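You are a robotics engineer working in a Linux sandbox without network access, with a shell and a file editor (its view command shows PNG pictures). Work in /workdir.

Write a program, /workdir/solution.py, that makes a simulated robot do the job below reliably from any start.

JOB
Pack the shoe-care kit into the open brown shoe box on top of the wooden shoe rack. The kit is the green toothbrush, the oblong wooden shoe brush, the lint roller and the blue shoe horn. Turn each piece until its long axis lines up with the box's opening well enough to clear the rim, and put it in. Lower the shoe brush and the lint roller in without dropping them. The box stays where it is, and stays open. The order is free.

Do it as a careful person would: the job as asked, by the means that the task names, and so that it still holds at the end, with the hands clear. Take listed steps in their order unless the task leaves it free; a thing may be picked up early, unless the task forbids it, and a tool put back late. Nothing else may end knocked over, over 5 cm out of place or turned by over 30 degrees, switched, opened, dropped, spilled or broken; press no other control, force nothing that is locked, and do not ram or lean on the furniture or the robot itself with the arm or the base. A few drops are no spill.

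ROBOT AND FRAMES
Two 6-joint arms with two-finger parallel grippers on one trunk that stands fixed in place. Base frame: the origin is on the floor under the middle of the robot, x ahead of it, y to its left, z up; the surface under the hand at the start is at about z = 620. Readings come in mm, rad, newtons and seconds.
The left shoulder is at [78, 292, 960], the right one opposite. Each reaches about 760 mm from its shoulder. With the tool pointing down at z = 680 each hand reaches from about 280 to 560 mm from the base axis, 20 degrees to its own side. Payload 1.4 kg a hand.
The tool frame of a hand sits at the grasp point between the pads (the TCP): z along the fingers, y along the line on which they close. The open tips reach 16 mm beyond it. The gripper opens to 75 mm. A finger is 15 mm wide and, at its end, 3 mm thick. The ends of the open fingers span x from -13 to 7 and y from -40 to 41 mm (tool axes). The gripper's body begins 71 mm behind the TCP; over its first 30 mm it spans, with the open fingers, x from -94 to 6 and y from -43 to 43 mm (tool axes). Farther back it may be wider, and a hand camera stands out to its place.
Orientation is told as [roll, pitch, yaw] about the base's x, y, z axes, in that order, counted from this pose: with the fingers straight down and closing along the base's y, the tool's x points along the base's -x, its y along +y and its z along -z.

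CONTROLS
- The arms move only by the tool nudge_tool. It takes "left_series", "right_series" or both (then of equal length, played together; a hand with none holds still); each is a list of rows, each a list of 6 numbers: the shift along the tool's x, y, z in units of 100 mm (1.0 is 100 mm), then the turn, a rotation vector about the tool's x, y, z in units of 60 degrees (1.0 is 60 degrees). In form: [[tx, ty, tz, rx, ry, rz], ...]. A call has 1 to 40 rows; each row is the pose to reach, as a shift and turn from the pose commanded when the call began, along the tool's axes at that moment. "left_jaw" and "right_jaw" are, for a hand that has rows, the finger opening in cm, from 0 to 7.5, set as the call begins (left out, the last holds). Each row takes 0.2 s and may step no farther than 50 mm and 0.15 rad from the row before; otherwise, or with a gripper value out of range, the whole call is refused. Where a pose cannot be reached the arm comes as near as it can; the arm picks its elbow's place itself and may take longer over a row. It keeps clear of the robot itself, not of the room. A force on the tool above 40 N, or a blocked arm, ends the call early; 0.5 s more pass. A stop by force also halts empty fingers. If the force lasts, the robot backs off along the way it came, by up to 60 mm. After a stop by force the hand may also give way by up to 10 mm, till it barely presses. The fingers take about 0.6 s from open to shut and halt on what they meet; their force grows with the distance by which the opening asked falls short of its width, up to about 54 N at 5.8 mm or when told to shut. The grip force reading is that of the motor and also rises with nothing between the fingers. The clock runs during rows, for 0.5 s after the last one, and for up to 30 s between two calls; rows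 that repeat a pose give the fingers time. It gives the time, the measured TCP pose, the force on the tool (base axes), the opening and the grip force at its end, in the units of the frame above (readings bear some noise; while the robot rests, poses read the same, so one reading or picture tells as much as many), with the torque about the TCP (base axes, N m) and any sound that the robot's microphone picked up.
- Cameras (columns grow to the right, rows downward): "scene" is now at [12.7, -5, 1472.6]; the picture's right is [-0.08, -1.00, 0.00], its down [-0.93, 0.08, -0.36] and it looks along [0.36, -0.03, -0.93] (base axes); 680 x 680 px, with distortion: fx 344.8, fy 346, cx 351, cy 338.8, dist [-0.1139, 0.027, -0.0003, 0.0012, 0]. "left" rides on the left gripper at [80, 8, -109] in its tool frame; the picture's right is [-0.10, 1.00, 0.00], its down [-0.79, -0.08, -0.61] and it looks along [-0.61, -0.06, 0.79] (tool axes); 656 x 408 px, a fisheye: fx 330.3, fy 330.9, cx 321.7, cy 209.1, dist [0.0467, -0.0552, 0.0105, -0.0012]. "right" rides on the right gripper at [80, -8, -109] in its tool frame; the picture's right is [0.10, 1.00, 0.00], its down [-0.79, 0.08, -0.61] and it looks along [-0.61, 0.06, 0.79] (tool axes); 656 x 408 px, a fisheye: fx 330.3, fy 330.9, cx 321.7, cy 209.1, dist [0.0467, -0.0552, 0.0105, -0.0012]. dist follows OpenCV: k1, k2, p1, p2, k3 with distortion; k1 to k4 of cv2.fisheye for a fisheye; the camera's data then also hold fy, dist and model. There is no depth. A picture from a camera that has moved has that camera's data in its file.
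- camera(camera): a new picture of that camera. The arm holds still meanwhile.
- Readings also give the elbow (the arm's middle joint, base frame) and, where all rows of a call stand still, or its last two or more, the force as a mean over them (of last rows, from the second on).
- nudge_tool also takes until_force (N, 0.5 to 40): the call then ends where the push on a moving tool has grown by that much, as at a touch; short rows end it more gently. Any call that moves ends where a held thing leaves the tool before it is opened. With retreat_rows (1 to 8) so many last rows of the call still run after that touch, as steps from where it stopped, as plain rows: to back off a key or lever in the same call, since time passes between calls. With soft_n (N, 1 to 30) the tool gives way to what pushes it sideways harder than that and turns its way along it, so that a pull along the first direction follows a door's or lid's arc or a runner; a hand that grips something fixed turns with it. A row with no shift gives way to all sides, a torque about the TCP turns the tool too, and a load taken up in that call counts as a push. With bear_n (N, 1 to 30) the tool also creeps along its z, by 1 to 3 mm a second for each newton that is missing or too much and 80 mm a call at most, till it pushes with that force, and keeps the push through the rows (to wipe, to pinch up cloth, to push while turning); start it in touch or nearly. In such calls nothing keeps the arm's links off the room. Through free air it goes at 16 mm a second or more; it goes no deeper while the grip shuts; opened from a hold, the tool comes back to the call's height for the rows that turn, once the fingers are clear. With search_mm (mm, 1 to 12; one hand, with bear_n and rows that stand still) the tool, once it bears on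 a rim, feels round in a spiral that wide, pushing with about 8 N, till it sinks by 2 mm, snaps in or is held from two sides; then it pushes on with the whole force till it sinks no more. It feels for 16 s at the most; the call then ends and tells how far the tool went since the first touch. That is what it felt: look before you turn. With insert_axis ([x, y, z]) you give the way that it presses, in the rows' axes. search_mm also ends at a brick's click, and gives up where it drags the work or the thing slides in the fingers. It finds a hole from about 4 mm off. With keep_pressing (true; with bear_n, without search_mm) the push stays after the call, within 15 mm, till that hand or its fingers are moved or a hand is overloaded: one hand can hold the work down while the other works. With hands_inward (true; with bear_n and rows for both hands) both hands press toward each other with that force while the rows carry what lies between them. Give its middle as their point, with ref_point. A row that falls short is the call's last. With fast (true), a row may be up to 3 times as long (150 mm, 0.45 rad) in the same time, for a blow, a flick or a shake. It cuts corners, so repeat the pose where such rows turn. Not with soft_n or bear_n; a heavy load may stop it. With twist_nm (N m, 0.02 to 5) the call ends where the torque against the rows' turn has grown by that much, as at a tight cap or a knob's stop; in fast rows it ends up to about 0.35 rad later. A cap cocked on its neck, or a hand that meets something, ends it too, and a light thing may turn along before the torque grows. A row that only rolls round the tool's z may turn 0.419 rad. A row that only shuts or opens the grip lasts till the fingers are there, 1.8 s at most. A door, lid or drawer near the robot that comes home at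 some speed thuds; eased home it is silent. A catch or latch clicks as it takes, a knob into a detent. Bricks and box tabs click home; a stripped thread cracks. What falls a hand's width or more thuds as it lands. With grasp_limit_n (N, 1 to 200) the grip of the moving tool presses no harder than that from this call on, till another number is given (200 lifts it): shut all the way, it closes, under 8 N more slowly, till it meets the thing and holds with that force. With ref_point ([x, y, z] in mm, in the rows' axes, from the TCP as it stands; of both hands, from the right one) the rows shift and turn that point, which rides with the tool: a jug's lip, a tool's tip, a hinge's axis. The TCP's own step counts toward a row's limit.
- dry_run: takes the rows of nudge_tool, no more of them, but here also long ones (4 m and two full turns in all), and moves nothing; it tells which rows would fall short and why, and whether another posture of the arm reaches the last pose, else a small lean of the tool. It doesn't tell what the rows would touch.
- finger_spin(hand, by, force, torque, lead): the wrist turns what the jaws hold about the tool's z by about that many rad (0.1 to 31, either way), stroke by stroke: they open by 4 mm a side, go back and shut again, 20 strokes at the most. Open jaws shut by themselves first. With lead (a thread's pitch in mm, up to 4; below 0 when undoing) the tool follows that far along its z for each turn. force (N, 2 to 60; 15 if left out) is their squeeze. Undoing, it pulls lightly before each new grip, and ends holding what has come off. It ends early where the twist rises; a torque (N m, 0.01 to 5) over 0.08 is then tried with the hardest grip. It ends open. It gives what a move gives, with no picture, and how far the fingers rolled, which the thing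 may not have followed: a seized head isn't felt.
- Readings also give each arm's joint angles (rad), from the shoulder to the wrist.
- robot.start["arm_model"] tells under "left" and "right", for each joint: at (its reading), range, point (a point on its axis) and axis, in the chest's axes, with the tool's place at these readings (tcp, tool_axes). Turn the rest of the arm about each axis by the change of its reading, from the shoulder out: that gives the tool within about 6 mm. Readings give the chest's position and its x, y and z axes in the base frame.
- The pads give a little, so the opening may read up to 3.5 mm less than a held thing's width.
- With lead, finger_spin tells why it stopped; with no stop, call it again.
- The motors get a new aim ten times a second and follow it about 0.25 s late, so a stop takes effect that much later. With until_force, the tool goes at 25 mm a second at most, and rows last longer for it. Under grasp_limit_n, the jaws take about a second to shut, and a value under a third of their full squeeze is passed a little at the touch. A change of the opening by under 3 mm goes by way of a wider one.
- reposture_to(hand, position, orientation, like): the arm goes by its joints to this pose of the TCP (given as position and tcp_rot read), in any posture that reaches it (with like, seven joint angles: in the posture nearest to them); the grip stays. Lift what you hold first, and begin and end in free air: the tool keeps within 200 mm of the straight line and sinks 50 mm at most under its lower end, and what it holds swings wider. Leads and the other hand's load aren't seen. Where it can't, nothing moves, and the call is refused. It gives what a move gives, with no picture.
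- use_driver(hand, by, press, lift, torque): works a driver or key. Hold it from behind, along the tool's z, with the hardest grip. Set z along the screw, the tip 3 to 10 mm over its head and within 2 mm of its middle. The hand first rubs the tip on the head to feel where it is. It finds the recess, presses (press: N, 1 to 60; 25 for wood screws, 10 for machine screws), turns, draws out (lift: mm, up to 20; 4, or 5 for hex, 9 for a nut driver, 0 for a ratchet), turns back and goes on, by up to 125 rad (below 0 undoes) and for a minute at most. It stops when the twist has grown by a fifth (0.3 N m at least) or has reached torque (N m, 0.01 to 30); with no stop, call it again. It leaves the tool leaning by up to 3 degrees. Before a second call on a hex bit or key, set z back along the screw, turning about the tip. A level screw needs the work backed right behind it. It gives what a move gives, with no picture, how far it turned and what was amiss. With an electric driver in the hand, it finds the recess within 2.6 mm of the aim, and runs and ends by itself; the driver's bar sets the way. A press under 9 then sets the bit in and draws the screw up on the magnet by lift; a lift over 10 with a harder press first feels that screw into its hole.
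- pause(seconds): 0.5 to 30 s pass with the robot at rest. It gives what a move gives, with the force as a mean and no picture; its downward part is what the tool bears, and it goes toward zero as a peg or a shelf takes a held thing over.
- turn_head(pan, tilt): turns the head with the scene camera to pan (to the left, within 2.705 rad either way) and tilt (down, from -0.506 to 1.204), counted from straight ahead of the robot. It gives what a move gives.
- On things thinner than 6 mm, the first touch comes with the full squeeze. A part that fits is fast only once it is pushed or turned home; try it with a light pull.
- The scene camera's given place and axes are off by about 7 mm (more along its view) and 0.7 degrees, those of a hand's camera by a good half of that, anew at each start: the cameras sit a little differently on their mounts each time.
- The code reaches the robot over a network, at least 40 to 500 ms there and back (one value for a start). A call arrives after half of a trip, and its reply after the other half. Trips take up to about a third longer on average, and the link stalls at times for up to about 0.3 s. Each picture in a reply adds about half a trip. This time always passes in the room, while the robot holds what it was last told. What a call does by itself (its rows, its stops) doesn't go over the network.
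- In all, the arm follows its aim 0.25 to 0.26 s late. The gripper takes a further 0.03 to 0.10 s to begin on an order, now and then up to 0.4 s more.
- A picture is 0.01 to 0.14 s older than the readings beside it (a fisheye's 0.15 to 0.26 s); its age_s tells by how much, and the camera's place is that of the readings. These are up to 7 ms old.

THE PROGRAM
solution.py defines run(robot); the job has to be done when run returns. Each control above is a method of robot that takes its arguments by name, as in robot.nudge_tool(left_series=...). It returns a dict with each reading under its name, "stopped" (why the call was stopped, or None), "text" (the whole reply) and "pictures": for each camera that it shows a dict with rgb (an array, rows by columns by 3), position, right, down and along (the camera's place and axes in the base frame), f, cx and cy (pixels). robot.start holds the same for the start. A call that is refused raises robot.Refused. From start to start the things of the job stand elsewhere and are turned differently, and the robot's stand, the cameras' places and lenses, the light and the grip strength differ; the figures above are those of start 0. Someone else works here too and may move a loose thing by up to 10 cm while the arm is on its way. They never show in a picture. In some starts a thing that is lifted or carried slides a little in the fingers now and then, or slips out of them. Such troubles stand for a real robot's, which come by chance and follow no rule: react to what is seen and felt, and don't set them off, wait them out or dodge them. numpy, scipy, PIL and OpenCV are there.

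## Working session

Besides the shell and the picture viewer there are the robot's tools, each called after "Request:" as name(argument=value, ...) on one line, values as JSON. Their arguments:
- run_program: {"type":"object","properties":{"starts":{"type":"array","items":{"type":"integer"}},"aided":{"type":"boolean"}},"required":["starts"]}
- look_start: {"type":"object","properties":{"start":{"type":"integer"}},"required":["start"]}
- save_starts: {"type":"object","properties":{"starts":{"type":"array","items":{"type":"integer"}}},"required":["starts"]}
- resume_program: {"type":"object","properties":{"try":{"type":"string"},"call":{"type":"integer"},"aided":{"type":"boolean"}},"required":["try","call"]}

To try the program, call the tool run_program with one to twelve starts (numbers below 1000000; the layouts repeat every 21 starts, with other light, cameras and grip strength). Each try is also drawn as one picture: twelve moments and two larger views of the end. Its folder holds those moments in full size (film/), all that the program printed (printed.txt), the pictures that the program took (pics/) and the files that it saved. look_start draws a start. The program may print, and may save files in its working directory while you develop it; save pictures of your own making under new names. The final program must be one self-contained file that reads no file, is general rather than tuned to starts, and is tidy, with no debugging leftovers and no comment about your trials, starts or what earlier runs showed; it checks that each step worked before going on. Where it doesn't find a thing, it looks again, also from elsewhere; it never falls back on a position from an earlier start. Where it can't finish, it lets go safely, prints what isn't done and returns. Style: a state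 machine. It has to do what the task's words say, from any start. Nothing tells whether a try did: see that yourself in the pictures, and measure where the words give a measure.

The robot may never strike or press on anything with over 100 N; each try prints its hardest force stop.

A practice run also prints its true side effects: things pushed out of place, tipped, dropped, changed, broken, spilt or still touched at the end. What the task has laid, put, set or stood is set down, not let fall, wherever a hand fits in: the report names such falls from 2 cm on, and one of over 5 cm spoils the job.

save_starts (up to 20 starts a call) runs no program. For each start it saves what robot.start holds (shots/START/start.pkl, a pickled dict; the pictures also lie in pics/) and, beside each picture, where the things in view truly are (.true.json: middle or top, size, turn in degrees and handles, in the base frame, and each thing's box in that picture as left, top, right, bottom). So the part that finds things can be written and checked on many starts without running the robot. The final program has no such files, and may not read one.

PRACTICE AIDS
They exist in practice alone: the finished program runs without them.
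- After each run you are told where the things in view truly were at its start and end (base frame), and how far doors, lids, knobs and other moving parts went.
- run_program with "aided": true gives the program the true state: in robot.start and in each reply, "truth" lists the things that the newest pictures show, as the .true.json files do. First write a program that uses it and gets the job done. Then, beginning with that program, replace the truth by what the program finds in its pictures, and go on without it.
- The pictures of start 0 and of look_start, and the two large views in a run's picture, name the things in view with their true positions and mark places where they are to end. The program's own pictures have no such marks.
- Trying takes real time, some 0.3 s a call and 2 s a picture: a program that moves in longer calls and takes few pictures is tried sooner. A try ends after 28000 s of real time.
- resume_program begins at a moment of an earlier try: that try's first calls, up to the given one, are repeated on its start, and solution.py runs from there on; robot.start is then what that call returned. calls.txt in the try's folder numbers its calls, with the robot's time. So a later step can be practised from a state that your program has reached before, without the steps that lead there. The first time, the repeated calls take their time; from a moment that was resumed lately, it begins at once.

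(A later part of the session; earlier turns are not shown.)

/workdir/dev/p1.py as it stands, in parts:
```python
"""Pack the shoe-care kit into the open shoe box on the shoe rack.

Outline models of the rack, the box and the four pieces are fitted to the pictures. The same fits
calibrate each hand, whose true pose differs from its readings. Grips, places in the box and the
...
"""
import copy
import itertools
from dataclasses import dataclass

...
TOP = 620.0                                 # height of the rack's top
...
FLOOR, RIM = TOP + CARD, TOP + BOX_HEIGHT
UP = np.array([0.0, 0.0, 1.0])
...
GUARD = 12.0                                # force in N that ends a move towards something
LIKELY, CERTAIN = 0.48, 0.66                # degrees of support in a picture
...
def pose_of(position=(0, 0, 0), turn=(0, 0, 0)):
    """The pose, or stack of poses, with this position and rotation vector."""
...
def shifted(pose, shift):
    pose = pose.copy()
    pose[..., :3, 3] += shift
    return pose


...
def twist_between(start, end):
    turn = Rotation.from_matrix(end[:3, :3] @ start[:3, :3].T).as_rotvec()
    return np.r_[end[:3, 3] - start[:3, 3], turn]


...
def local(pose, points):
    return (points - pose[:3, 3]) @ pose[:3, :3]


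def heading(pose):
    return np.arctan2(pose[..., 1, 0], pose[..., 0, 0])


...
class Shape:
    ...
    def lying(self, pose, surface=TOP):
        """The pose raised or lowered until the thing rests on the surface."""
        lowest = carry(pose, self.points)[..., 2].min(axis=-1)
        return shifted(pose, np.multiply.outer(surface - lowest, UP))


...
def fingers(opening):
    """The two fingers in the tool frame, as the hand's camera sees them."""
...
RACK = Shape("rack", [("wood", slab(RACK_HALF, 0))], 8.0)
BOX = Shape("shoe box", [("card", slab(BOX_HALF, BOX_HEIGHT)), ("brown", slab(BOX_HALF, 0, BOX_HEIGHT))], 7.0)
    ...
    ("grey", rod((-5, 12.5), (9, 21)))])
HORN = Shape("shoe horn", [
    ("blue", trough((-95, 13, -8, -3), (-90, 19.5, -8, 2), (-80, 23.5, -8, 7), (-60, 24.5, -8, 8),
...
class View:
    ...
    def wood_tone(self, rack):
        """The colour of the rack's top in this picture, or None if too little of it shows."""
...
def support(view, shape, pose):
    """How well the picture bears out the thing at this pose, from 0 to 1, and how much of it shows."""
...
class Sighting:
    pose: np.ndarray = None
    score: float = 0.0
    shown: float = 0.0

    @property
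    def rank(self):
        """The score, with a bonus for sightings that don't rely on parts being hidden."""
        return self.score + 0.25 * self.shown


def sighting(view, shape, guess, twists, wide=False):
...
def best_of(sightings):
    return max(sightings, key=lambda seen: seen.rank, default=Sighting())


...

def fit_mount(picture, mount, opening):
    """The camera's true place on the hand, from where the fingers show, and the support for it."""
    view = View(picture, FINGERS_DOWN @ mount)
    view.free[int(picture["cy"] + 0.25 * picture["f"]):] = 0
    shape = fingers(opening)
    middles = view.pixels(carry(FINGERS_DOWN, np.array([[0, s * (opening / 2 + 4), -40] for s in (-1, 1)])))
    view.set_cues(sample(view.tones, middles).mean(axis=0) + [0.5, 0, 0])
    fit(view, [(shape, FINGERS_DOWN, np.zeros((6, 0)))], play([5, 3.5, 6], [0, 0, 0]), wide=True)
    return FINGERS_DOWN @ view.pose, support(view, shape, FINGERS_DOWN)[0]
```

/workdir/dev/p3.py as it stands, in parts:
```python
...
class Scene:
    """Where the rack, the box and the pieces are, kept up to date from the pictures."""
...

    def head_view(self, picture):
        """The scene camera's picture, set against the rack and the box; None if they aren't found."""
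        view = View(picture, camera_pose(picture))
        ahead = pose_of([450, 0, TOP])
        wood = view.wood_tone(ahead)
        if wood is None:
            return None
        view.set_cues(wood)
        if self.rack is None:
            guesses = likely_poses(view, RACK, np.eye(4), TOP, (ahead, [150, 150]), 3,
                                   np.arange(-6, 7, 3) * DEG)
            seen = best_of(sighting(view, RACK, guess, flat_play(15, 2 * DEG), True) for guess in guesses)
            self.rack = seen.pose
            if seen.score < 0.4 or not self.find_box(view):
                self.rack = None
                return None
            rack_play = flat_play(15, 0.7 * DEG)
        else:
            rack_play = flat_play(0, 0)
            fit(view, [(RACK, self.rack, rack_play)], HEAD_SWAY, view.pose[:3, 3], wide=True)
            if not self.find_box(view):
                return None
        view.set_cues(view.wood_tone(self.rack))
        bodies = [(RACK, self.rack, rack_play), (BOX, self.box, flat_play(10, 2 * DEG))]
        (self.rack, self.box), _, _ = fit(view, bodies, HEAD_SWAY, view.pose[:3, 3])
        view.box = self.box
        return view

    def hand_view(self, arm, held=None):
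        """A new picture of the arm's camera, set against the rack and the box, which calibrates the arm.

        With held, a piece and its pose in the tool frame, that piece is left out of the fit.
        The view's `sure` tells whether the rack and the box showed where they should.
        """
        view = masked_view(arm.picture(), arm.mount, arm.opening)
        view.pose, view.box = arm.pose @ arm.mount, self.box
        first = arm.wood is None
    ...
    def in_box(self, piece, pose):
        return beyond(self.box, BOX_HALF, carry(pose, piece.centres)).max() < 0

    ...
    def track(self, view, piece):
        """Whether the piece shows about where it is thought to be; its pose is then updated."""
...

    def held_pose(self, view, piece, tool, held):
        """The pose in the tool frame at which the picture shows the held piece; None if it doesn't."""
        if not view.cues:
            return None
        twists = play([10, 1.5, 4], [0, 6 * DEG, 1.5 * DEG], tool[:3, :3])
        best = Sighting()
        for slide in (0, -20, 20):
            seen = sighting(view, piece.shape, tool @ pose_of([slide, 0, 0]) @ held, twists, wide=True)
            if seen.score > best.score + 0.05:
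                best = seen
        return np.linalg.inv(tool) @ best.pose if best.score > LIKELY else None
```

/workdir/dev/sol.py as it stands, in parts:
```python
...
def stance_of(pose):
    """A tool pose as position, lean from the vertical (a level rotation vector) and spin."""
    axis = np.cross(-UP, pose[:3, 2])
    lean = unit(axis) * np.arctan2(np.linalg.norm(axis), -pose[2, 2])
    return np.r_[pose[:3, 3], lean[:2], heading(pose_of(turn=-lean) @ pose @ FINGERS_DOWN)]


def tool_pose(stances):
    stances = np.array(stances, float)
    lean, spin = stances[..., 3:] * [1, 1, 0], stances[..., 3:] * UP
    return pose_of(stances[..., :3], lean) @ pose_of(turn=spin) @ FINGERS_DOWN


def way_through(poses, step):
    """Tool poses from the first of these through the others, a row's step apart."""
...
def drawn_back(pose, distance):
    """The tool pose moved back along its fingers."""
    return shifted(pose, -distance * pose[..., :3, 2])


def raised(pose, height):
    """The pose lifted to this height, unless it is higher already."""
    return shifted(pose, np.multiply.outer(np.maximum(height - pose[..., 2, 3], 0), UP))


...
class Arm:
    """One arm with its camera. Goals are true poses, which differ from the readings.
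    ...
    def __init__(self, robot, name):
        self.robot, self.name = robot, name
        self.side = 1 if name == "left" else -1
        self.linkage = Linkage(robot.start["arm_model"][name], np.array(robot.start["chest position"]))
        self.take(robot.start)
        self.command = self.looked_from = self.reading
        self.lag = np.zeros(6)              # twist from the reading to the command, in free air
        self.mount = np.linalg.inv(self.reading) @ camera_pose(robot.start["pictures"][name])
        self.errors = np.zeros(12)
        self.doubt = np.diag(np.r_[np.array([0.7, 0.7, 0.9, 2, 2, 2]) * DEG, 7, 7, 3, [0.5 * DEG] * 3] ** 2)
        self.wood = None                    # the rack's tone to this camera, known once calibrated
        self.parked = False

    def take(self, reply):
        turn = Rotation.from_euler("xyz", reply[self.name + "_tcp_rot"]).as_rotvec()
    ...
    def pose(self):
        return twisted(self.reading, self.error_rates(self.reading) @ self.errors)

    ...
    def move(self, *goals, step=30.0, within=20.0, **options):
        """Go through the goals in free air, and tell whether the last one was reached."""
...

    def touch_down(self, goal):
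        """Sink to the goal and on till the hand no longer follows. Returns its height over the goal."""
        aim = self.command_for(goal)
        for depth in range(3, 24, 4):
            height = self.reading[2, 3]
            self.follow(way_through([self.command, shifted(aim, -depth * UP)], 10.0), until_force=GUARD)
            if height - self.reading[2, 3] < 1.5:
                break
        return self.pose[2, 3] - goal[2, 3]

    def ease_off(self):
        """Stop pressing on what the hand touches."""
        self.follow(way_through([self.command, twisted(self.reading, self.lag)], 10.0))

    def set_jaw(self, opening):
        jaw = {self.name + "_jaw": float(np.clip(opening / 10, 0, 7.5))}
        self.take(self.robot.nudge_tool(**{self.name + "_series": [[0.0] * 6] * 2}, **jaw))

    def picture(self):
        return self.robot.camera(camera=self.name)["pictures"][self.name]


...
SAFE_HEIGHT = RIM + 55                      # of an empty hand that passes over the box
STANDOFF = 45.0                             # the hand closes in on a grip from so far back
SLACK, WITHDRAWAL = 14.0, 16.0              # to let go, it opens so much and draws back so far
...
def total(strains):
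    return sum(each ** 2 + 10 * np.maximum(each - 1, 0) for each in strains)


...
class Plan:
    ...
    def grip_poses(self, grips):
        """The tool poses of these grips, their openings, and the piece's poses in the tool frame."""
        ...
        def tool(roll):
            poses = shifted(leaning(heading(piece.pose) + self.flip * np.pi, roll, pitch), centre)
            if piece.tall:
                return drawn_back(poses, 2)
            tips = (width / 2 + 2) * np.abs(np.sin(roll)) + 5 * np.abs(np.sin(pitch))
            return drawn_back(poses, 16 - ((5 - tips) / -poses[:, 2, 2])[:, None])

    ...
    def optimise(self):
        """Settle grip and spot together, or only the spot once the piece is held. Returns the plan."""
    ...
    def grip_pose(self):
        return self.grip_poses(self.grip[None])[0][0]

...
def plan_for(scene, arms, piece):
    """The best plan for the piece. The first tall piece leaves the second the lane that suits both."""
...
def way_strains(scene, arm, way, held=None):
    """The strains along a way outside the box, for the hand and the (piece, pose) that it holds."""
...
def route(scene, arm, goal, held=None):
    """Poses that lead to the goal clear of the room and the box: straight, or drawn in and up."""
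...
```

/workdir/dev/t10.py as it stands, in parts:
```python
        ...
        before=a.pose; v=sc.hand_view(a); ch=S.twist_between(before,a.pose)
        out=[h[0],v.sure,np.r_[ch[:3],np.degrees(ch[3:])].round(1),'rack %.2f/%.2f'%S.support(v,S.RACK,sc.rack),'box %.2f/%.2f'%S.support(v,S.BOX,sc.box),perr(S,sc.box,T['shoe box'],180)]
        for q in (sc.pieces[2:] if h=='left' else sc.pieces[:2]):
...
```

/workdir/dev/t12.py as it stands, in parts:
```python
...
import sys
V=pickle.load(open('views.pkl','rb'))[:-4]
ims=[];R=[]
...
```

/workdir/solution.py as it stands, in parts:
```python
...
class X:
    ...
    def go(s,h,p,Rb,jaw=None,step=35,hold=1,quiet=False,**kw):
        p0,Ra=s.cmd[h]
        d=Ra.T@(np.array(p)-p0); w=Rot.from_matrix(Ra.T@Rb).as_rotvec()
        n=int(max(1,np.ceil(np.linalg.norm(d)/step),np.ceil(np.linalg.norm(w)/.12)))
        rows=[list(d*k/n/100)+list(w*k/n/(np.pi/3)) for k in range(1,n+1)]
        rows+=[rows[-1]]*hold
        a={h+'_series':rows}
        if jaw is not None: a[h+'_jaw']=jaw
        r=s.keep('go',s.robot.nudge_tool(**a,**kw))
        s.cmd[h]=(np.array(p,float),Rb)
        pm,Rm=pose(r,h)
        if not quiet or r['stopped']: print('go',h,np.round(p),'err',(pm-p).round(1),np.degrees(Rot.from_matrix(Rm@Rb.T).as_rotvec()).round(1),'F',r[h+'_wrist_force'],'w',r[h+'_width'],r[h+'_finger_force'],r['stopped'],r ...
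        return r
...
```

```bash
cd /workdir/dev; cat > p5.py <<'EOF'


# --------------------------------------------------------------------------------- state machine

class State(enum.Enum):
    SURVEY = enum.auto()        # find the rack, the box and the pieces; calibrate the hands
    CHOOSE = enum.auto()        # choose the next piece and plan for it
    SEARCH = enum.auto()        # look everywhere for a piece whose place isn't known
    APPROACH = enum.auto()      # go over the piece and look
    DESCEND = enum.auto()       # bring the open fingers round it
    GRIP = enum.auto()
    LIFT = enum.auto()
    CARRY = enum.auto()         # turn it along the box, over its spot
    LOWER = enum.auto()         # lower it till it touches
    RELEASE = enum.auto()
    CONFIRM = enum.auto()       # see that it lies in the box
    PUT_BACK = enum.auto()      # set a held piece down where it came from
    BACK_OFF = enum.auto()      # open the hand and take it up out of the way
    INSPECT = enum.auto()       # take the hands away and look the job over
    DONE = enum.auto()


HEAD_POSES = [(0.0, 1.1), (0.0, 1.2), (0.25, 1.05), (-0.25, 1.05)]     # pan and tilt
MOST_TRIES = 8                              # for each piece


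def displacement(piece, before, after):
    return np.linalg.norm(carry(after, piece.centres) - carry(before, piece.centres), axis=1).max()


class Packer:
    """The job's states. Each is a method that does its step, checks it and names the next state."""

    def __init__(self, robot):
        self.robot, self.scene = robot, Scene()
        self.arms = [Arm(robot, "left"), Arm(robot, "right")]
        self.piece = self.plan = self.origin = None
        self.lowerings = 0

    def run(self):
        state = State.SURVEY
        while state is not State.DONE:
            state = getattr(self, state.name.lower())()
        left_out = [piece.name for piece in self.scene.pieces if not piece.packed]
        print("Not packed: " + ", ".join(left_out) + "." if left_out else "The kit is packed.")

    # ---- moves and looks that several states share

    @property
    def arm(self):
        return self.plan.arm

    @property
    def load(self):
        return None if self.plan.held is None else (self.piece, self.plan.held)

    def travel(self, arm, goal, load=None):
        for other in self.arms:
            if other is not arm:
                self.park(other)
        return arm.move(*route(self.scene, arm, goal, load), step=22.0 if load else 32.0)

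    def park(self, arm):
        if not arm.parked:
            goal = tool_pose([280, arm.side * 410, 960, 0, 0, 0])
            way = [goal] if self.scene.rack is None else route(self.scene, arm, goal)
            arm.parked = arm.move(*way, step=40.0) or arm.move(goal)

    def head_views(self):
        for arm in self.arms:
            self.park(arm)
        for pan, tilt in HEAD_POSES:
            self.robot.turn_head(pan=pan, tilt=tilt)
            view = self.scene.head_view(self.robot.camera(camera="scene")["pictures"]["scene"])
            if view is not None:
                yield view

    def side_views(self, arm):
        """Views of the arm's half of the rack, from one lookout after another."""
        x, y, _ = self.scene.rack[:3, 3]
        for back, out, height, spin in [(125, 230, 950, 0), (60, 260, 890, -1.2), (90, 200, 900, 0.4)]:
            if self.travel(arm, tool_pose([x - back, y + arm.side * out, height, 0, 0, arm.side * spin])):
                view = self.scene.hand_view(arm)
                if view.sure:
                    yield view

    def box_views(self, arm):
        """Views into the box, from one lookout after another."""
        x, y, _ = self.scene.box[:3, 3]
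        for spin in (0.0, -1.3):
            stance = [min(x - 20, 410), y + arm.side * 30, 850, -arm.side * 0.1, -0.1, arm.side * spin]
            if self.travel(arm, tool_pose(stance)):
                yield self.scene.hand_view(arm)

    def still_there(self):
        """Look whether the piece lies where the plan has it, and follow it if it is a little off."""
        before, view = self.piece.pose, self.scene.hand_view(self.arm)
        if not self.scene.track(view, self.piece):
            seen = self.scene.search(view, self.piece)
            self.piece.pose = seen.pose if seen.score > CERTAIN else None
            return False
        return displacement(self.piece, before, self.piece.pose) < 20

    def holding(self):
        return self.arm.opening > 0.45 * self.piece.width(self.plan.grip[0])

    def look_at_load(self):
        """Look where the box is and how the piece sits in the fingers, which it may slide in."""
        view = self.scene.hand_view(self.arm, self.load)
        held = self.scene.held_pose(view, self.piece, self.arm.pose, self.plan.held)
        if held is not None:
            self.plan.held = held

    def over(self, pose):
        """The tool pose raised until the held piece is well over the rim."""
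        lowest = carry(pose @ self.plan.held, self.piece.shape.points)[:, 2].min()
        return shifted(pose, max(RIM + 40 - lowest, 0) * UP)

    def lost_hold(self):
        print(f"The {self.piece.name} has slipped out of the fingers.")
        self.piece.pose = self.plan.held = None
        return State.BACK_OFF

    def let_go(self, surface):
        """Open the fingers round the piece, which rests on this surface, and take the hand away."""
        arm = self.arm
        arm.ease_off()
        self.piece.pose = self.piece.shape.lying(arm.pose @ self.plan.held, surface)
        self.plan.held = None
        arm.set_jaw(arm.opening + SLACK)
        arm.move(drawn_back(arm.pose, WITHDRAWAL), step=8.0)
        return arm.move(raised(arm.pose, SAFE_HEIGHT + 10), step=20.0)

    # ---- the states

    def survey(self):
        scene = self.scene
        view = next(self.head_views(), None)
        if view is None:
            print("The shoe rack and the box aren't to be seen.")
            return State.DONE
        for piece in scene.pieces:
            seen = scene.search(view, piece)
            piece.pose = seen.pose if seen.score > LIKELY else None
        for arm in self.arms:
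            arm.fit_mount()
            view = next(self.side_views(arm), None)
            if view is None:
                continue
            arm.fit_mount()
            for piece in scene.pieces:
                if piece.pose is not None and arm.side * (piece.pose - scene.box)[1, 3] > 0:
                    if not scene.track(view, piece):
                        piece.pose = None
        return State.CHOOSE

    def choose(self):
        arms = [arm for arm in self.arms if arm.wood is not None]
        waiting = [piece for piece in self.scene.pieces if not piece.packed and piece.tries < MOST_TRIES]
        if not (arms and waiting):
            return State.INSPECT
        plans = []
        for self.piece in waiting:
            if self.piece.pose is None:
                return State.SEARCH
        for piece in waiting:
            plans.append(plan_for(self.scene, arms, piece))
            if plans[-1].strain < 1:
                break
        self.plan = min(plans, key=lambda plan: plan.strain)
        self.piece = self.plan.piece
        if self.plan.strain > 1.5:
            print("There is no safe way to pack: " + ", ".join(piece.name for piece in waiting) + ".")
            return State.INSPECT
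        self.piece.tries += 1
        return State.APPROACH

    def search(self):
        scene, piece = self.scene, self.piece
        arms = [arm for arm in self.arms if arm.wood is not None]
        arms.sort(key=lambda arm: arm.parked)
        views = [itertools.islice(self.head_views(), 1)]
        for arm in arms:
            views += [self.side_views(arm), self.box_views(arm)]
        best = Sighting()
        for view in itertools.chain(*views):
            inside = scene.search(view, piece, inside=True)
            inside.score -= 0.08
            best = best_of([best, scene.search(view, piece), inside])
            if best.score > CERTAIN:
                break
        piece.tries += 1
        if best.score > LIKELY:
            piece.pose, piece.packed = best.pose, scene.in_box(piece, best.pose)
        else:
            print(f"The {piece.name} isn't to be found.")
            piece.tries = MOST_TRIES
        return State.CHOOSE

    def approach(self):
        arm, plan = self.arm, self.plan
        arm.set_jaw(75)
        if not self.travel(arm, raised(drawn_back(plan.grip_pose, STANDOFF), SAFE_HEIGHT)):
            return State.BACK_OFF
        limit = max(plan.strain, 1) + 0.2
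        if not self.still_there() or plan.optimise().strain > limit:
            return State.CHOOSE
        return State.DESCEND

    def descend(self):
        arm, plan = self.arm, self.plan
        near = drawn_back(plan.grip_pose, STANDOFF)
        arm.set_jaw(plan.grip_opening)
        if not (arm.move(raised(near, SAFE_HEIGHT), within=5.0) and arm.move(near, until_force=GUARD)
                and self.still_there()):
            return State.BACK_OFF
        goal = plan.grip_pose
        if not (arm.move(drawn_back(goal, STANDOFF - 5), within=4.0)
                and arm.move(drawn_back(goal, 0 if self.piece.tall else 10), step=10.0, within=5.0,
                             until_force=GUARD)
                and self.still_there()):
            return State.BACK_OFF
        goal = plan.grip_pose
        along, across, _ = np.abs(local(goal, arm.pose[:3, 3]))
        if across > plan.grip[3] + 3 or along > 20:
            return State.BACK_OFF
        if not self.piece.tall and arm.touch_down(goal) > 7:
            return State.BACK_OFF
        return State.GRIP

    def grip(self):
        arm, plan = self.arm, self.plan
        arm.set_jaw(0)
        width = self.piece.width(plan.grip[0])
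        if not 0.6 * width < arm.opening < width + 9:
            return State.BACK_OFF
        slide = local(self.piece.pose, arm.pose[:3, 3])[0] - local(self.piece.pose, plan.grip_pose[:3, 3])[0]
        plan.held = plan.grip_poses(plan.grip[None])[2][0] @ pose_of([-slide, 0, 0])
        plan.spot, self.origin, self.lowerings = None, arm.pose, 0
        return State.LIFT

    def lift(self):
        arm, top = self.arm, self.over(self.origin)
        asides = [np.zeros(3)] + [20 * np.array([np.cos(a), np.sin(a), 0]) for a in np.arange(8) * np.pi / 4]

        def cost(aside):
            way = way_through([self.origin, shifted(top, aside)], 12.0)
            return total(way_strains(self.scene, arm, way, self.load)).mean() + 0.02 * aside.any()

        lifted = arm.move(shifted(top, min(asides, key=cost)), step=14.0)
        if not self.holding():
            return self.lost_hold()
        if not lifted:
            return State.PUT_BACK
        self.look_at_load()
        return State.CARRY

    def carry(self):
        arm, plan = self.arm, self.plan
        self.lowerings += 1
        if self.lowerings > 4 or plan.optimise().strain > 1.5:
            return State.PUT_BACK
        arrived = self.travel(arm, self.over(plan.spot_pose), self.load)
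        if not self.holding():
            return self.lost_hold()
        self.look_at_load()
        if arrived and plan.optimise().strain <= 1.5:
            return State.LOWER
        plan.spot = None
        return State.CARRY

    def lower(self):
        arm, plan = self.arm, self.plan
        down = (arm.move(self.over(plan.spot_pose), within=5.0)
                and arm.move(shifted(plan.spot_pose, 50 * UP), step=15.0, within=12.0, until_force=GUARD))
        if down and self.holding():
            self.look_at_load()
            down = (plan.optimise().strain <= 1.5
                    and arm.move(shifted(plan.spot_pose, 42 * UP), step=10.0, within=5.0, until_force=GUARD)
                    and arm.touch_down(plan.spot_pose) < 24)
        if not self.holding():
            return self.lost_hold()
        if down:
            return State.RELEASE
        arm.move(self.over(arm.pose), step=14.0)
        if not self.holding():
            return self.lost_hold()
        self.look_at_load()
        return State.CARRY

    def release(self):
        return State.CONFIRM if self.let_go(FLOOR + 3) else State.BACK_OFF

    def confirm(self):
        scene, piece = self.scene, self.piece
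        self.arm.set_jaw(75)
        view = scene.hand_view(self.arm)
        if not scene.track(view, piece):
            seen = scene.search(view, piece, inside=True)
            piece.pose = seen.pose if seen.score > CERTAIN else None
        piece.packed = piece.pose is not None and scene.in_box(piece, piece.pose)
        return State.CHOOSE

    def put_back(self):
        arm = self.arm
        if arm.pose[2, 3] > RIM:
            self.travel(arm, self.over(self.origin), self.load)
        arm.move(shifted(self.origin, 25 * UP), step=15.0, until_force=GUARD)
        arm.touch_down(self.origin)
        self.let_go(TOP)
        return State.CHOOSE

    def back_off(self):
        arm = self.arm
        if arm.pose[2, 3] < SAFE_HEIGHT - 15:
            arm.set_jaw(max(arm.opening, self.piece.width(self.plan.grip[0]) + SLACK))
            arm.move(drawn_back(arm.pose, WITHDRAWAL), step=8.0)
            arm.move(raised(arm.pose, SAFE_HEIGHT + 10), step=20.0)
        arm.set_jaw(75)
        if self.piece.pose is not None:
            self.still_there()
        if self.piece.pose is not None:
            self.piece.packed = self.scene.in_box(self.piece, self.piece.pose)
        return State.CHOOSE

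    def inspect(self):
        view = next(self.head_views(), None)
        for piece in self.scene.pieces:
            if view is not None and piece.packed:
                seen = self.scene.search(view, piece)
                if seen.score > CERTAIN + 0.06:
                    piece.pose, piece.packed = seen.pose, False
                    return State.CHOOSE
        return State.DONE


def run(robot):
    Packer(robot).run()
EOF
python - <<'EOF'
s=open('p1.py').read()
s=s.replace('import copy\n','import copy\nimport enum\n')
open('p1.py','w').write(s)
s=open('p2.py').read()
s+='''
    def fit_mount(self):
        """Find the camera's true place on the hand from the open fingers, unless that is done."""
        if not self.mounted:
            mount, score = fitted_mount(self.picture(), self.mount, self.opening)
            self.mounted = score > 0.7
            if self.mounted:
                self.mount = mount
'''
s=s.replace("        self.parked = False\n\n    def take","        self.mounted = self.parked = False\n\n    def take")
open('p2.py','w').write(s)
s=open('p1.py').read()
s=s.replace('def fit_mount(','def fitted_mount(')
open('p1.py','w').write(s)
s=open('p4.py').read()
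s=s.replace('''    @property
    def spot_pose(self):''','''    @property
    def grip_opening(self):
        return self.grip_poses(self.grip[None])[1][0]

    @property
    def spot_pose(self):''')
open('p4.py','w').write(s)
EOF
cat > wrap.py <<'EOF'


# ======================================================================= DEV ONLY
import pickle as _pk, traceback as _tb, time as _time, builtins as _b
np.set_printoptions(suppress=True, linewidth=200, precision=1)
_LOG=[]; _TXT=[]; _T={}; _P=[None]; _N=[0]; _VIEWS=[]; _NOW=[0]
def _say(*a, loud=False):
    line=' '.join(str(x) for x in a); _TXT.append('[%d t%.0f] '%(_N[0],_NOW[0])+line)
    if loud: _b.print(line)
def print(*a): _say(*a,loud=True)
class _Proxy:
    def __init__(s,r):
        s._r=r; s.start=r.start; s.Refused=r.Refused; _LOG.append(('start',r.start))
    def __getattr__(s,n):
        f=getattr(s._r,n)
        def g(**k):
            r=f(**k); _N[0]+=1; _NOW[0]=r.get('t',_NOW[0])
            for t in r.get('truth',[]): _T[t['name']]=t
            _LOG.append(('cam' if n=='camera' else n,r))
            if r.get('stopped'): _say('   STOP',r['stopped'][:150],[r[h+'_wrist_force'] for h in('left','right')])
            return r
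        return g
def _v(p): 
    s=stance_of(p); return np.r_[s[:3],np.degrees(s[3:])].round().astype(int)
def _pp(p): return None if p is None else np.r_[p[:3,3],np.degrees(heading(p))].round().astype(int)
def _tr(name):
    t=_T.get(name)
    return '' if t is None else 'truth %s %s tilt %s'%(t['centre'],t.get('yaw',0)+(90 if name=='shoe horn' else 0),t.get('tilt'))
def _wrap(cls,name,after):
    f=getattr(cls,name)
    def g(self,*a,**k):
        r=f(self,*a,**k); after(self,r,*a,**k); return r
    setattr(cls,name,g)
_wrap(Arm,'move',lambda s,r,*g,**k:_say('  move',s.name[0],len(g),_v(g[-1]),'ok' if r else 'FAIL','err',s.pose[:3,3]-g[-1][:3,3],'lag',s.lag[:3],'w',s.opening))
_wrap(Arm,'touch_down',lambda s,r,g:_say('  touch',_v(g),'height %.1f'%r,'err',s.pose[:3,3]-g[:3,3],'press %.1f'%(s.reading[2,3]+s.lag[2]-s.command[2,3]),'w',s.opening))
_wrap(Arm,'set_jaw',lambda s,r,o:_say('  jaw %.0f ->'%o,s.opening))
_wrap(Arm,'learn',lambda s,r,sw,f,c:_say('  learn',(sw@f)[:3],np.degrees((sw@f)[3:])))
def _hv(s,v,arm,held=None):
    _VIEWS.append(dict(n=_N[0],pose=v.pose,rack=s.rack,box=s.box,wood=arm.wood,mount=arm.mount,opening=arm.opening,items={}))
    if v.cues: _say('  view',arm.name[0],'sure' if v.sure else 'UNSURE','rack %.2f/%.2f'%support(v,RACK,s.rack),'box %.2f/%.2f'%support(v,BOX,s.box),_pp(s.box),_tr('shoe box'))
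_wrap(Scene,'hand_view',_hv)
def _sv(s,v,pic):
    if v is None: return _say('  head view FAILED')
    _VIEWS.append(dict(n=_N[0],pose=v.pose,rack=s.rack,box=s.box,wood=v.wood_tone(s.rack),items={}))
    _say('  head rack',_pp(s.rack),'%.2f'%support(v,RACK,s.rack)[0],'box',_pp(s.box),'%.2f'%support(v,BOX,s.box)[0],_tr('shoe box'))
_wrap(Scene,'head_view',_sv)
def _tk(s,r,v,p):
    _VIEWS[-1]['items'][p.name]=p.pose
    _say('  track',p.name,bool(r),_pp(p.pose),'%.2f/%.2f'%support(v,p.shape,p.pose),_tr(p.name))
_wrap(Scene,'track',_tk)
def _se(s,r,v,p,inside=False):
    if r.pose is not None: _VIEWS[-1]['items'][p.name+'?'*(1+inside)]=r.pose
    _say('  search',p.name,'inside' if inside else '',_pp(r.pose),'%.2f/%.2f'%(r.score,r.shown),_tr(p.name))
_wrap(Scene,'search',_se)
def _hp(s,r,v,p,tool,held):
    q=held if r is None else r; _VIEWS[-1]['items'][p.name]=tool@q; d=twist_between(held,q)
    _say('  held',p.name,'NONE' if r is None else '','change',d[:3],np.degrees(d[3:]),'%.2f/%.2f'%support(v,p.shape,tool@q),_pp(tool@q),_tr(p.name))
_wrap(Scene,'held_pose',_hp)
def _pl(pl):
    g,sp=pl.grip,pl.spot
    return '%s %s lane %d strain %.2f grip %s spot %s'%(pl.piece.name,pl.arm.name[0],pl.lane,pl.strain,np.r_[g[0],np.degrees(g[1:3]),g[3]].round(),None if sp is None else np.r_[sp[:2],np.degrees(sp[2:])].round())
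_SEQ=[]
def _state(name):
    f=getattr(Packer,name)
    def g(s):
        _say(name.upper(),_pl(s.plan) if name in('approach','descend','lower','release') else '')
        r=f(s); _SEQ.append((name[:4] if name!='approach' else '|'+s.piece.name[-5:])); return r
    setattr(Packer,name,g)
for _s in State:
    if _s is not State.DONE: _state(_s.name.lower())
_run=run
def run(robot):
    t0=_time.time()
    try: _run(_Proxy(robot))
    except Exception: print(_tb.format_exc()[-1500:])
    print(' '.join(_SEQ).replace('desc grip lift carr lowe rele conf choo','OK'),'calls',_N[0],'t',_NOW[0],'real %.0f'%(_time.time()-t0))
    open('trace.txt','w').write('\n'.join(_TXT)+'\n')
    _pk.dump(_LOG,open('log.pkl','wb')); _pk.dump(_VIEWS,open('views.pkl','wb'))
EOF
cat > build.sh <<'EOF'
#!/bin/sh
cd /workdir/dev; cat p1.py p2.py p3.py p4.py p5.py > sol.py
if [ "$1" = final ]; then cp sol.py ../solution.py; else cat sol.py wrap.py > ../solution.py; fi
python -c "import ast;ast.parse(open('/workdir/solution.py').read())"; wc -l ../solution.py
EOF
./build.sh; python -c "
import sys; sys.path.insert(0,'/workdir'); import solution"
```

```text
1623 ../solution.py
```

Request:
run_program(starts=[1], aided=true)

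```text
start 1: the program ran to its end; ended at 373 s after 184 calls; force stops 0; side effects: none; picture: runs/009_start1/film.png
truly, at the start (base frame, mm): shoe brush middle [336.0, 303.0, 641.0], turned -99.0 degrees; shoe box middle [396.0, 19.0, 678.0], turned -169.0 degrees; lint roller middle [495.0, 317.0, 646.0], turned -99.0 degrees; shoe horn middle [404.0, -264.0, 628.0], turned -180.0 degrees; toothbrush middle [310.0, -254.0, 628.0], turned 54.0 degrees
truly, at the end (base frame, mm): shoe brush middle [364.0, -7.0, 651.0], turned 13.0 degrees; shoe box middle [396.0, 18.0, 678.0], turned -169.0 degrees; lint roller middle [495.0, 317.0, 646.0], turned -99.0 degrees; shoe horn middle [352.0, 42.0, 632.0], turned -90.0 degrees; toothbrush middle [435.0, -10.0, 632.0], turned 12.0 degrees
Not packed: lint roller.
surv choo | horn desc back choo | horn OK |brush OK |oller desc back choo sear choo |oller desc back choo sear choo |oller desc back choo sear choo |oller desc back choo sear choo |brush OK insp calls 184 t 372.0 real 686
```

```bash
cd /workdir/runs/009_start1; head -130 trace.txt | cut -c1-210
```

```text
[0 t0] SURVEY 
[1 t2]   move l 1 [280 410 960   0   0   0] ok err [-0.2  1.1 -2.5] lag [ 0.2 -1.1  2.5] w 75.0
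[2 t5]   move r 1 [ 280 -410  960    0    0    0] ok err [-2.8  0.   0.5] lag [ 2.8  0.  -0.5] w 75.0
[4 t6]   head rack [427  14 620   0] 0.77 box [393  14 620  11] 0.78 truth [396.0, 19.0, 678.0] -169.0 tilt 0
[4 t6]   search shoe horn  [ 402 -273  628  -90] 0.94/1.00 truth [404.0, -264.0, 628.0] -90.0 tilt 0
[4 t6]   search toothbrush  [ 306 -260  628   55] 0.86/1.00 truth [310.0, -254.0, 628.0] 54.0 tilt 0
[4 t6]   search lint roller  [495 316 646 -99] 0.80/1.00 truth [495.0, 317.0, 646.0] -99.0 tilt 0
[4 t6]   search shoe brush  [336 297 641  82] 0.76/1.00 truth [336.0, 303.0, 641.0] -99.0 tilt 0
[6 t13]   move l 1 [302 244 950   0   0   0] ok err [-2.9 -1.1  2.3] lag [3.1 0.  0.2] w 75.0
[7 t13]   learn [-3.5 -1.9  0.8] [-0.   1.2  3.1]
[7 t13]   view l sure rack 0.71/0.72 box 0.72/0.81 [393  14 620  11] truth [396.0, 19.0, 678.0] -169.0 tilt 0
[7 t13]   track lint roller True [492 311 646 -99] 0.86/0.74 truth [495.0, 317.0, 646.0] -99.0 tilt 0
[7 t13]   track shoe brush True [331 298 641  80] 0.56/1.00 truth [336.0, 303.0, 641.0] -99.0 tilt 0
[9 t16]   move l 1 [280 410 960   0   0   0] ok err [ 0.4 -0.8 -1. ] lag [2.8 0.9 1.1] w 75.0
[10 t18]   move r 1 [ 302 -216  950    0    0    0] ok err [ 1.8 -0.6 -0.8] lag [1.  0.6 0.3] w 75.0
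[11 t18]   learn [-2.9 -7.1  1.7] [-1.3 -0.2 -2.7]
[11 t18]   view r sure rack 0.73/0.69 box 0.78/0.76 [393  13 620  11] truth [396.0, 19.0, 678.0] -169.0 tilt 0
[11 t18]   track shoe horn True [ 400 -273  628  -90] 0.93/1.00 truth [404.0, -264.0, 628.0] -90.0 tilt 0
[11 t18]   track toothbrush True [ 306 -260  628   55] 0.85/1.00 truth [310.0, -254.0, 628.0] 54.0 tilt 0
[11 t18] CHOOSE 
[11 t18] APPROACH shoe horn r lane 0 strain 0.22 grip [-22.  -1.   0.  13.] spot [-35. -34.  17.  -8.  -1.]
[12 t21]   jaw 75 -> 75.0
[13 t25]   move r 1 [ 399 -250  792    0   -1   90] ok err [2.3 1.5 4.1] lag [-1.3 -0.9 -3.8] w 75.0
[14 t25]   learn [-3.7  0.3  0.4] [ 0.1  0.5 -0. ]
[14 t25]   view r sure rack 0.77/0.23 box 0.86/0.19 [393  13 620  11] truth [396.0, 19.0, 678.0] -169.0 tilt 0
[14 t25]   track shoe horn True [ 399 -275  628  -90] 0.92/0.74 truth [404.0, -264.0, 628.0] -90.0 tilt 0
[14 t25] DESCEND shoe horn r lane 0 strain 0.22 grip [-29.   0.  -1.  13.] spot [-35. -34.  16.  -7.  -0.]
[15 t27]   jaw 70 -> 70.0
[16 t28]   move r 1 [ 399 -248  792    1    0   90] ok err [-2.5 -0.7 -1.3] lag [ 1.3 -0.2 -2.5] w 70.0
[17 t34]   move r 1 [ 399 -248  681    1    0   90] ok err [-0.8  1.2  0.8] lag [ 2.1 -1.4 -3.2] w 70.0
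[18 t34]   learn [-0.1 -0.6  0.5] [-0.1 -0.   0.1]
[18 t34]   view r sure rack 0.82/0.21 box 0.00/0.09 [393  13 620  11] truth [396.0, 19.0, 678.0] -169.0 tilt 0
[18 t34]   track shoe horn False [ 399 -275  628  -90] 0.02/0.75 truth [488.0, -264.0, 628.0] 252.0 tilt 0
[18 t34]   search shoe horn  [ 481 -274  628 -109] 0.92/0.75 truth [488.0, -264.0, 628.0] 252.0 tilt 0
[18 t34] BACK_OFF 
[19 t36]   jaw 70 -> 70.0
[20 t37]   move r 1 [ 399 -248  699    1    1   90] ok err [-1.7 -1.2 -8.3] lag [ 3.8 -0.2  5.1] w 70.0
[21 t39]   move r 1 [ 397 -249  802    1    1   90] ok err [ 0.6 -0.3 -0.2] lag [3.2 0.1 5.3] w 70.0
[22 t41]   jaw 75 -> 75.0
[23 t41]   learn [-0.3  0.2 -0.9] [ 0.1  0.  -0.1]
[23 t41]   view r sure rack 0.77/0.24 box 0.85/0.21 [393  13 620  11] truth [396.0, 19.0, 678.0] -169.0 tilt 0
[23 t41]   track shoe horn True [ 481 -275  628 -109] 0.92/0.72 truth [488.0, -264.0, 628.0] 252.0 tilt 0
[23 t41] CHOOSE 
[23 t41] APPROACH shoe horn r lane 0 strain 0.26 grip [-12.   0.   9.  11.] spot [-24.  31.  -9.  10.   0.]
[24 t44]   jaw 75 -> 75.0
[26 t52]   move r 2 [ 482 -273  792    9   -3 -109] ok err [4.4 1.6 7.3] lag [-1.1 -1.5 -2. ] w 75.0
[27 t52]   learn [1.1 1.1 1. ] [-0.   0.2 -0.1]
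[27 t52]   view r sure rack 0.82/0.28 box 0.00/0.09 [392  13 620  11] truth [396.0, 19.0, 678.0] -169.0 tilt 0
[27 t52]   track shoe horn True [ 482 -272  628 -109] 0.91/1.00 truth [488.0, -264.0, 628.0] 252.0 tilt 0
[27 t52] DESCEND shoe horn r lane 0 strain 0.26 grip [-13.  -0.  12.  12.] spot [-32.  31.  -9.  11.   0.]
[28 t54]   jaw 64 -> 63.9
[29 t55]   move r 1 [ 483 -271  792   11   -4 -109] ok err [2.1 0.  3.9] lag [-3.2 -1.6 -5.9] w 63.9
[30 t61]   move r 1 [ 483 -271  681   11   -4 -109] ok err [-3.3  0.3 -3.4] lag [ 0.  -1.9 -2.5] w 63.9
[31 t61]   learn [ 0.6  1.4 -0.3] [-0.   0.1  0.1]
[31 t61]   view r sure rack 0.79/0.22 box 0.00/0.00 [392  13 620  11] truth [396.0, 19.0, 678.0] -169.0 tilt 0
[31 t61]   track shoe horn True [ 482 -273  628 -109] 0.91/0.90 truth [488.0, -264.0, 628.0] 252.0 tilt 0
[32 t62]   move r 1 [ 483 -271  676   11   -4 -109] ok err [ 2.3 -0.   1.4] lag [-2.3 -1.9 -3.9] w 63.9
[33 t64]   move r 1 [ 484 -265  647   11   -4 -109] ok err [-2.2 -3.5 -1.1] lag [-0.1  1.6 -2.8] w 63.9
[34 t64]   learn [-0.1  0.   0.2] [-0.1 -0.1 -0. ]
[34 t64]   view r sure rack 0.76/0.14 box 0.00/0.00 [392  13 620  11] truth [396.0, 19.0, 678.0] -169.0 tilt 0
[34 t64]   track shoe horn True [ 481 -273  628 -108] 0.89/0.79 truth [488.0, -264.0, 628.0] 252.0 tilt 0
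[36 t68]   touch [ 485 -263  637   11   -4 -108] height 2.8 err [-0.9 -2.8  2.8] press 9.8 w 63.8
[36 t68] GRIP 
[37 t69]   jaw 0 -> 40.3
[37 t69] LIFT 
[38 t72]   move r 1 [ 472 -267  794   12   -4 -109] ok err [-0.4  2.2 -8.3] lag [ 0.3 -0.5  5.5] w 40.3
[39 t72]   learn [ 0.3 -0.1 -0.2] [-0.1  0.1  0. ]
[39 t72]   view r sure rack 0.74/0.29 box 0.00/0.10 [392  13 620  11] truth [396.0, 19.0, 678.0] -169.0 tilt 0
[39 t72]   held shoe horn  change [1.1 0.2 3.3] [ 0.   0.6 -0.9] 0.86/0.61 [ 469 -272  774 -108] truth [476.0, -261.0, 773.0] 252.0 tilt 1
[39 t72] CARRY 
[40 t78]   move r 2 [350  36 796   9  11   0] ok err [ 2.6 -1.3  8.5] lag [-2.2  0.7 -3.1] w 40.3
[41 t78]   learn [ 1.3 -4.8 -1.9] [-0.7 -0.8 -0.1]
[41 t78]   view r sure rack 0.65/0.52 box 0.64/0.36 [392  14 620  11] truth [396.0, 19.0, 678.0] -169.0 tilt 0
[41 t78]   held shoe horn  change [-0.6 -0.  -0.7] [ 0.   1.8 -0.1] 0.92/0.61 [363  32 792   0] truth [361.0, 37.0, 791.0] 0.0 tilt 9
[41 t78] LOWER shoe horn r lane 0 strain 0.26 grip [-13.  -0.  12.  12.] spot [-27.  31. -12.  10.   0.]
[42 t80]   move r 1 [350  37 795  10   9   0] ok err [ 0.6 -0.3  0.3] lag [-2.9  1.  -3.3] w 40.3
[43 t85]   move r 1 [350  37 692  10   9   0] ok err [-2.1 -1.1  0.6] lag [-0.8  2.1 -3.9] w 40.3
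[44 t85]   learn [-0.6 -0.8 -1.6] [-0.2 -0.   0.1]
[44 t85]   view r sure rack 0.49/0.34 box 0.61/0.15 [392  14 620  11] truth [396.0, 19.0, 678.0] -169.0 tilt 0
[44 t85]   held shoe horn  change [-0.1 -0.   0.6] [-0.   0.6  0.1] 0.90/0.63 [357  37 680   0] truth [357.0, 42.0, 680.0] 0.0 tilt 9
[45 t86]   move r 1 [345  37 684  10   9   0] ok err [ 3.1  2.8 -0.6] lag [-3.9 -0.7 -3.4] w 40.3
[46 t90]    STOP stopped in row 6 (right hand): the force on the tool changed by as much as was asked; the commanded pose now lies on the row's line, as far along as t [[1.1, -0.6, -0.6], [1.5, 0.8, -0.7]]
[47 t91]    STOP stopped in row 3 (right hand): the force on the tool changed by as much as was asked; the commanded pose now lies on the row's line, as far along as t [[0.0, -0.4, 0.1], [1.4, 1.3, 0.1]]
[47 t91]   touch [345  37 642  10   9   0] height 4.3 err [-1.7 -0.4  4.3] press -2.6 w 40.3
[47 t91] RELEASE shoe horn r lane 0 strain 0.26 grip [-13.  -0.  12.  12.] spot [-32.  31. -12.  10.   0.]
[49 t94]   jaw 54 -> 54.2
[50 t95]   move r 1 [346  35 663  10  10  -1] ok err [ -6.1  -1.9 -12. ] lag [2.2 1.2 8.7] w 54.2
[51 t98]   move r 1 [340  33 802   9  11  -1] ok err [-0.  -1.4  0.7] lag [2.1 2.6 8. ] w 54.2
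[51 t98] CONFIRM 
[52 t99]   jaw 75 -> 75.0
[53 t99]   learn [-1.   2.1  0.2] [0.1 0.1 0.2]
[53 t99]   view r sure rack 0.62/0.47 box 0.68/0.31 [391  12 620  11] truth [396.0, 17.0, 678.0] -169.0 tilt 0
[53 t99]   track shoe horn True [348  37 631  -1] 0.91/1.00 truth [352.0, 42.0, 632.0] 0.0 tilt 0
[53 t99] CHOOSE 
[53 t99] APPROACH toothbrush r lane 0 strain 0.21 grip [-30.   0.  -1.  12.] spot [ 32. -38.  -0.  -8.  -1.]
[54 t102]   jaw 75 -> 75.0
[55 t105]   move r 1 [ 288 -286  792    1   -1   55] ok err [3.  4.9 7.3] lag [-0.8 -2.3  0.5] w 75.0
[56 t105]   learn [0.2 2.2 1.4] [ 0.7 -0.2  0. ]
[56 t105]   view r sure rack 0.74/0.30 box 0.79/0.20 [391  12 620  11] truth [396.0, 17.0, 678.0] -169.0 tilt 0
[56 t105]   track toothbrush True [ 304 -260  628   54] 0.86/0.93 truth [310.0, -254.0, 628.0] 54.0 tilt 0
[56 t105] DESCEND toothbrush r lane 0 strain 0.21 grip [-31.   0.  -1.  12.] spot [ 32. -38.  -0.  -8.  -0.]
[57 t107]   jaw 38 -> 38.1
[58 t108]   move r 1 [ 286 -286  792    1   -1   54] ok err [ 1.8 -0.2  2.4] lag [-2.7 -2.1 -2. ] w 38.1
[59 t114]   move r 1 [ 286 -286  681    1   -1   54] ok err [-2.6 -0.6  0.8] lag [ 0.  -1.5 -2.7] w 38.1
[60 t114]   learn [ 3.2 -0.4  0.3] [ 0.   0.1 -0.2]
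[60 t114]   view r sure rack 0.75/0.26 box 0.00/0.02 [391  11 620  11] truth [396.0, 17.0, 678.0] -169.0 tilt 0
[60 t114]   track toothbrush True [ 305 -259  628   54] 0.86/1.00 truth [310.0, -254.0, 628.0] 54.0 tilt 0
[61 t115]   move r 1 [ 287 -285  676    1   -1   54] ok err [ 1.6 -0.9 -0.3] lag [-1.6 -0.6 -2.4] w 38.1
[62 t118]   move r 1 [ 287 -285  646    1   -1   54] ok err [-0.9 -0.8 -0.3] lag [-0.8  0.2 -2.1] w 38.1
[63 t118]   learn [ 0.9 -1.4  0.4] [ 0.1  0.1 -0. ]
[63 t118]   view r sure rack 0.75/0.23 box 0.00/0.00 [391  11 620  11] truth [396.0, 17.0, 678.0] -169.0 tilt 0
[63 t118]   track toothbrush True [ 306 -260  628   54] 0.86/0.90 truth [310.0, -254.0, 628.0] 54.0 tilt 0
[65 t121]   touch [ 288 -285  636    1   -1   54] height 0.5 err [ 0.1 -1.2  0.5] press 7.5 w 37.7
[65 t121] GRIP 
[66 t122]   jaw 0 -> 13.9
[66 t122] LIFT 
[67 t126]   move r 1 [ 289 -286  795    0    0   54] ok err [-1.7 -0.8 -5.5] lag [0.9 1.  3.5] w 13.9
[68 t126]   learn [-1.7  0.8 -0.8] [ 0.3 -0.1  0.2]
[68 t126]   view r sure rack 0.75/0.38 box 0.67/0.22 [392  12 620  11] truth [396.0, 17.0, 678.0] -169.0 tilt 0
[68 t126]   held toothbrush  change [ 1.9  0.5 -1.1] [-0.   3.3 -1.1] 0.87/0.49 [ 302 -262  781   55] truth [308.0, -255.0, 780.0] 55.0 tilt 2
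[68 t126] CARRY 
[69 t130]   move r 1 [396 -26 790  -8  -6  10] ok err [3.  1.2 7.3] lag [-2.1 -0.2 -3.9] w 13.9
[70 t130]   learn [-0.4 -1.5 -0.4] [-0.5  0.3  0. ]
[70 t130]   view r sure rack 0.80/0.40 box 0.66/0.46 [391  12 620  11] truth [396.0, 17.0, 678.0] -169.0 tilt 0
[70 t130]   held toothbrush  change [ 1.3 -0.4 -1.6] [0.  1.7 0.1] 0.81/0.49 [426 -22 794  11] truth [433.0, -16.0, 790.0] 12.0 tilt 9
[70 t130] LOWER toothbrush r lane 0 strain 0.23 grip [-31.   0.  -1.  12.] spot [ 25. -34.  -1.  -6.   1.]
[72 t133]   move r 1 [394 -22 789  -5  -7  10] ok err [1.7 2.8 3.2] lag [-1.4  1.3  4.4] w 13.9
[73 t138]   move r 1 [394 -22 689  -5  -7  10] ok err [-1.2  0.6  7.1] lag [-0.3  0.7 -2.8] w 13.9
[74 t138]   learn [-0.2 -0.5  0.1] [-0.1  0.1 -0. ]
[74 t138]   view r sure rack 0.76/0.13 box 0.68/0.18 [391  12 620  11] truth [396.0, 17.0, 678.0] -169.0 tilt 0
```

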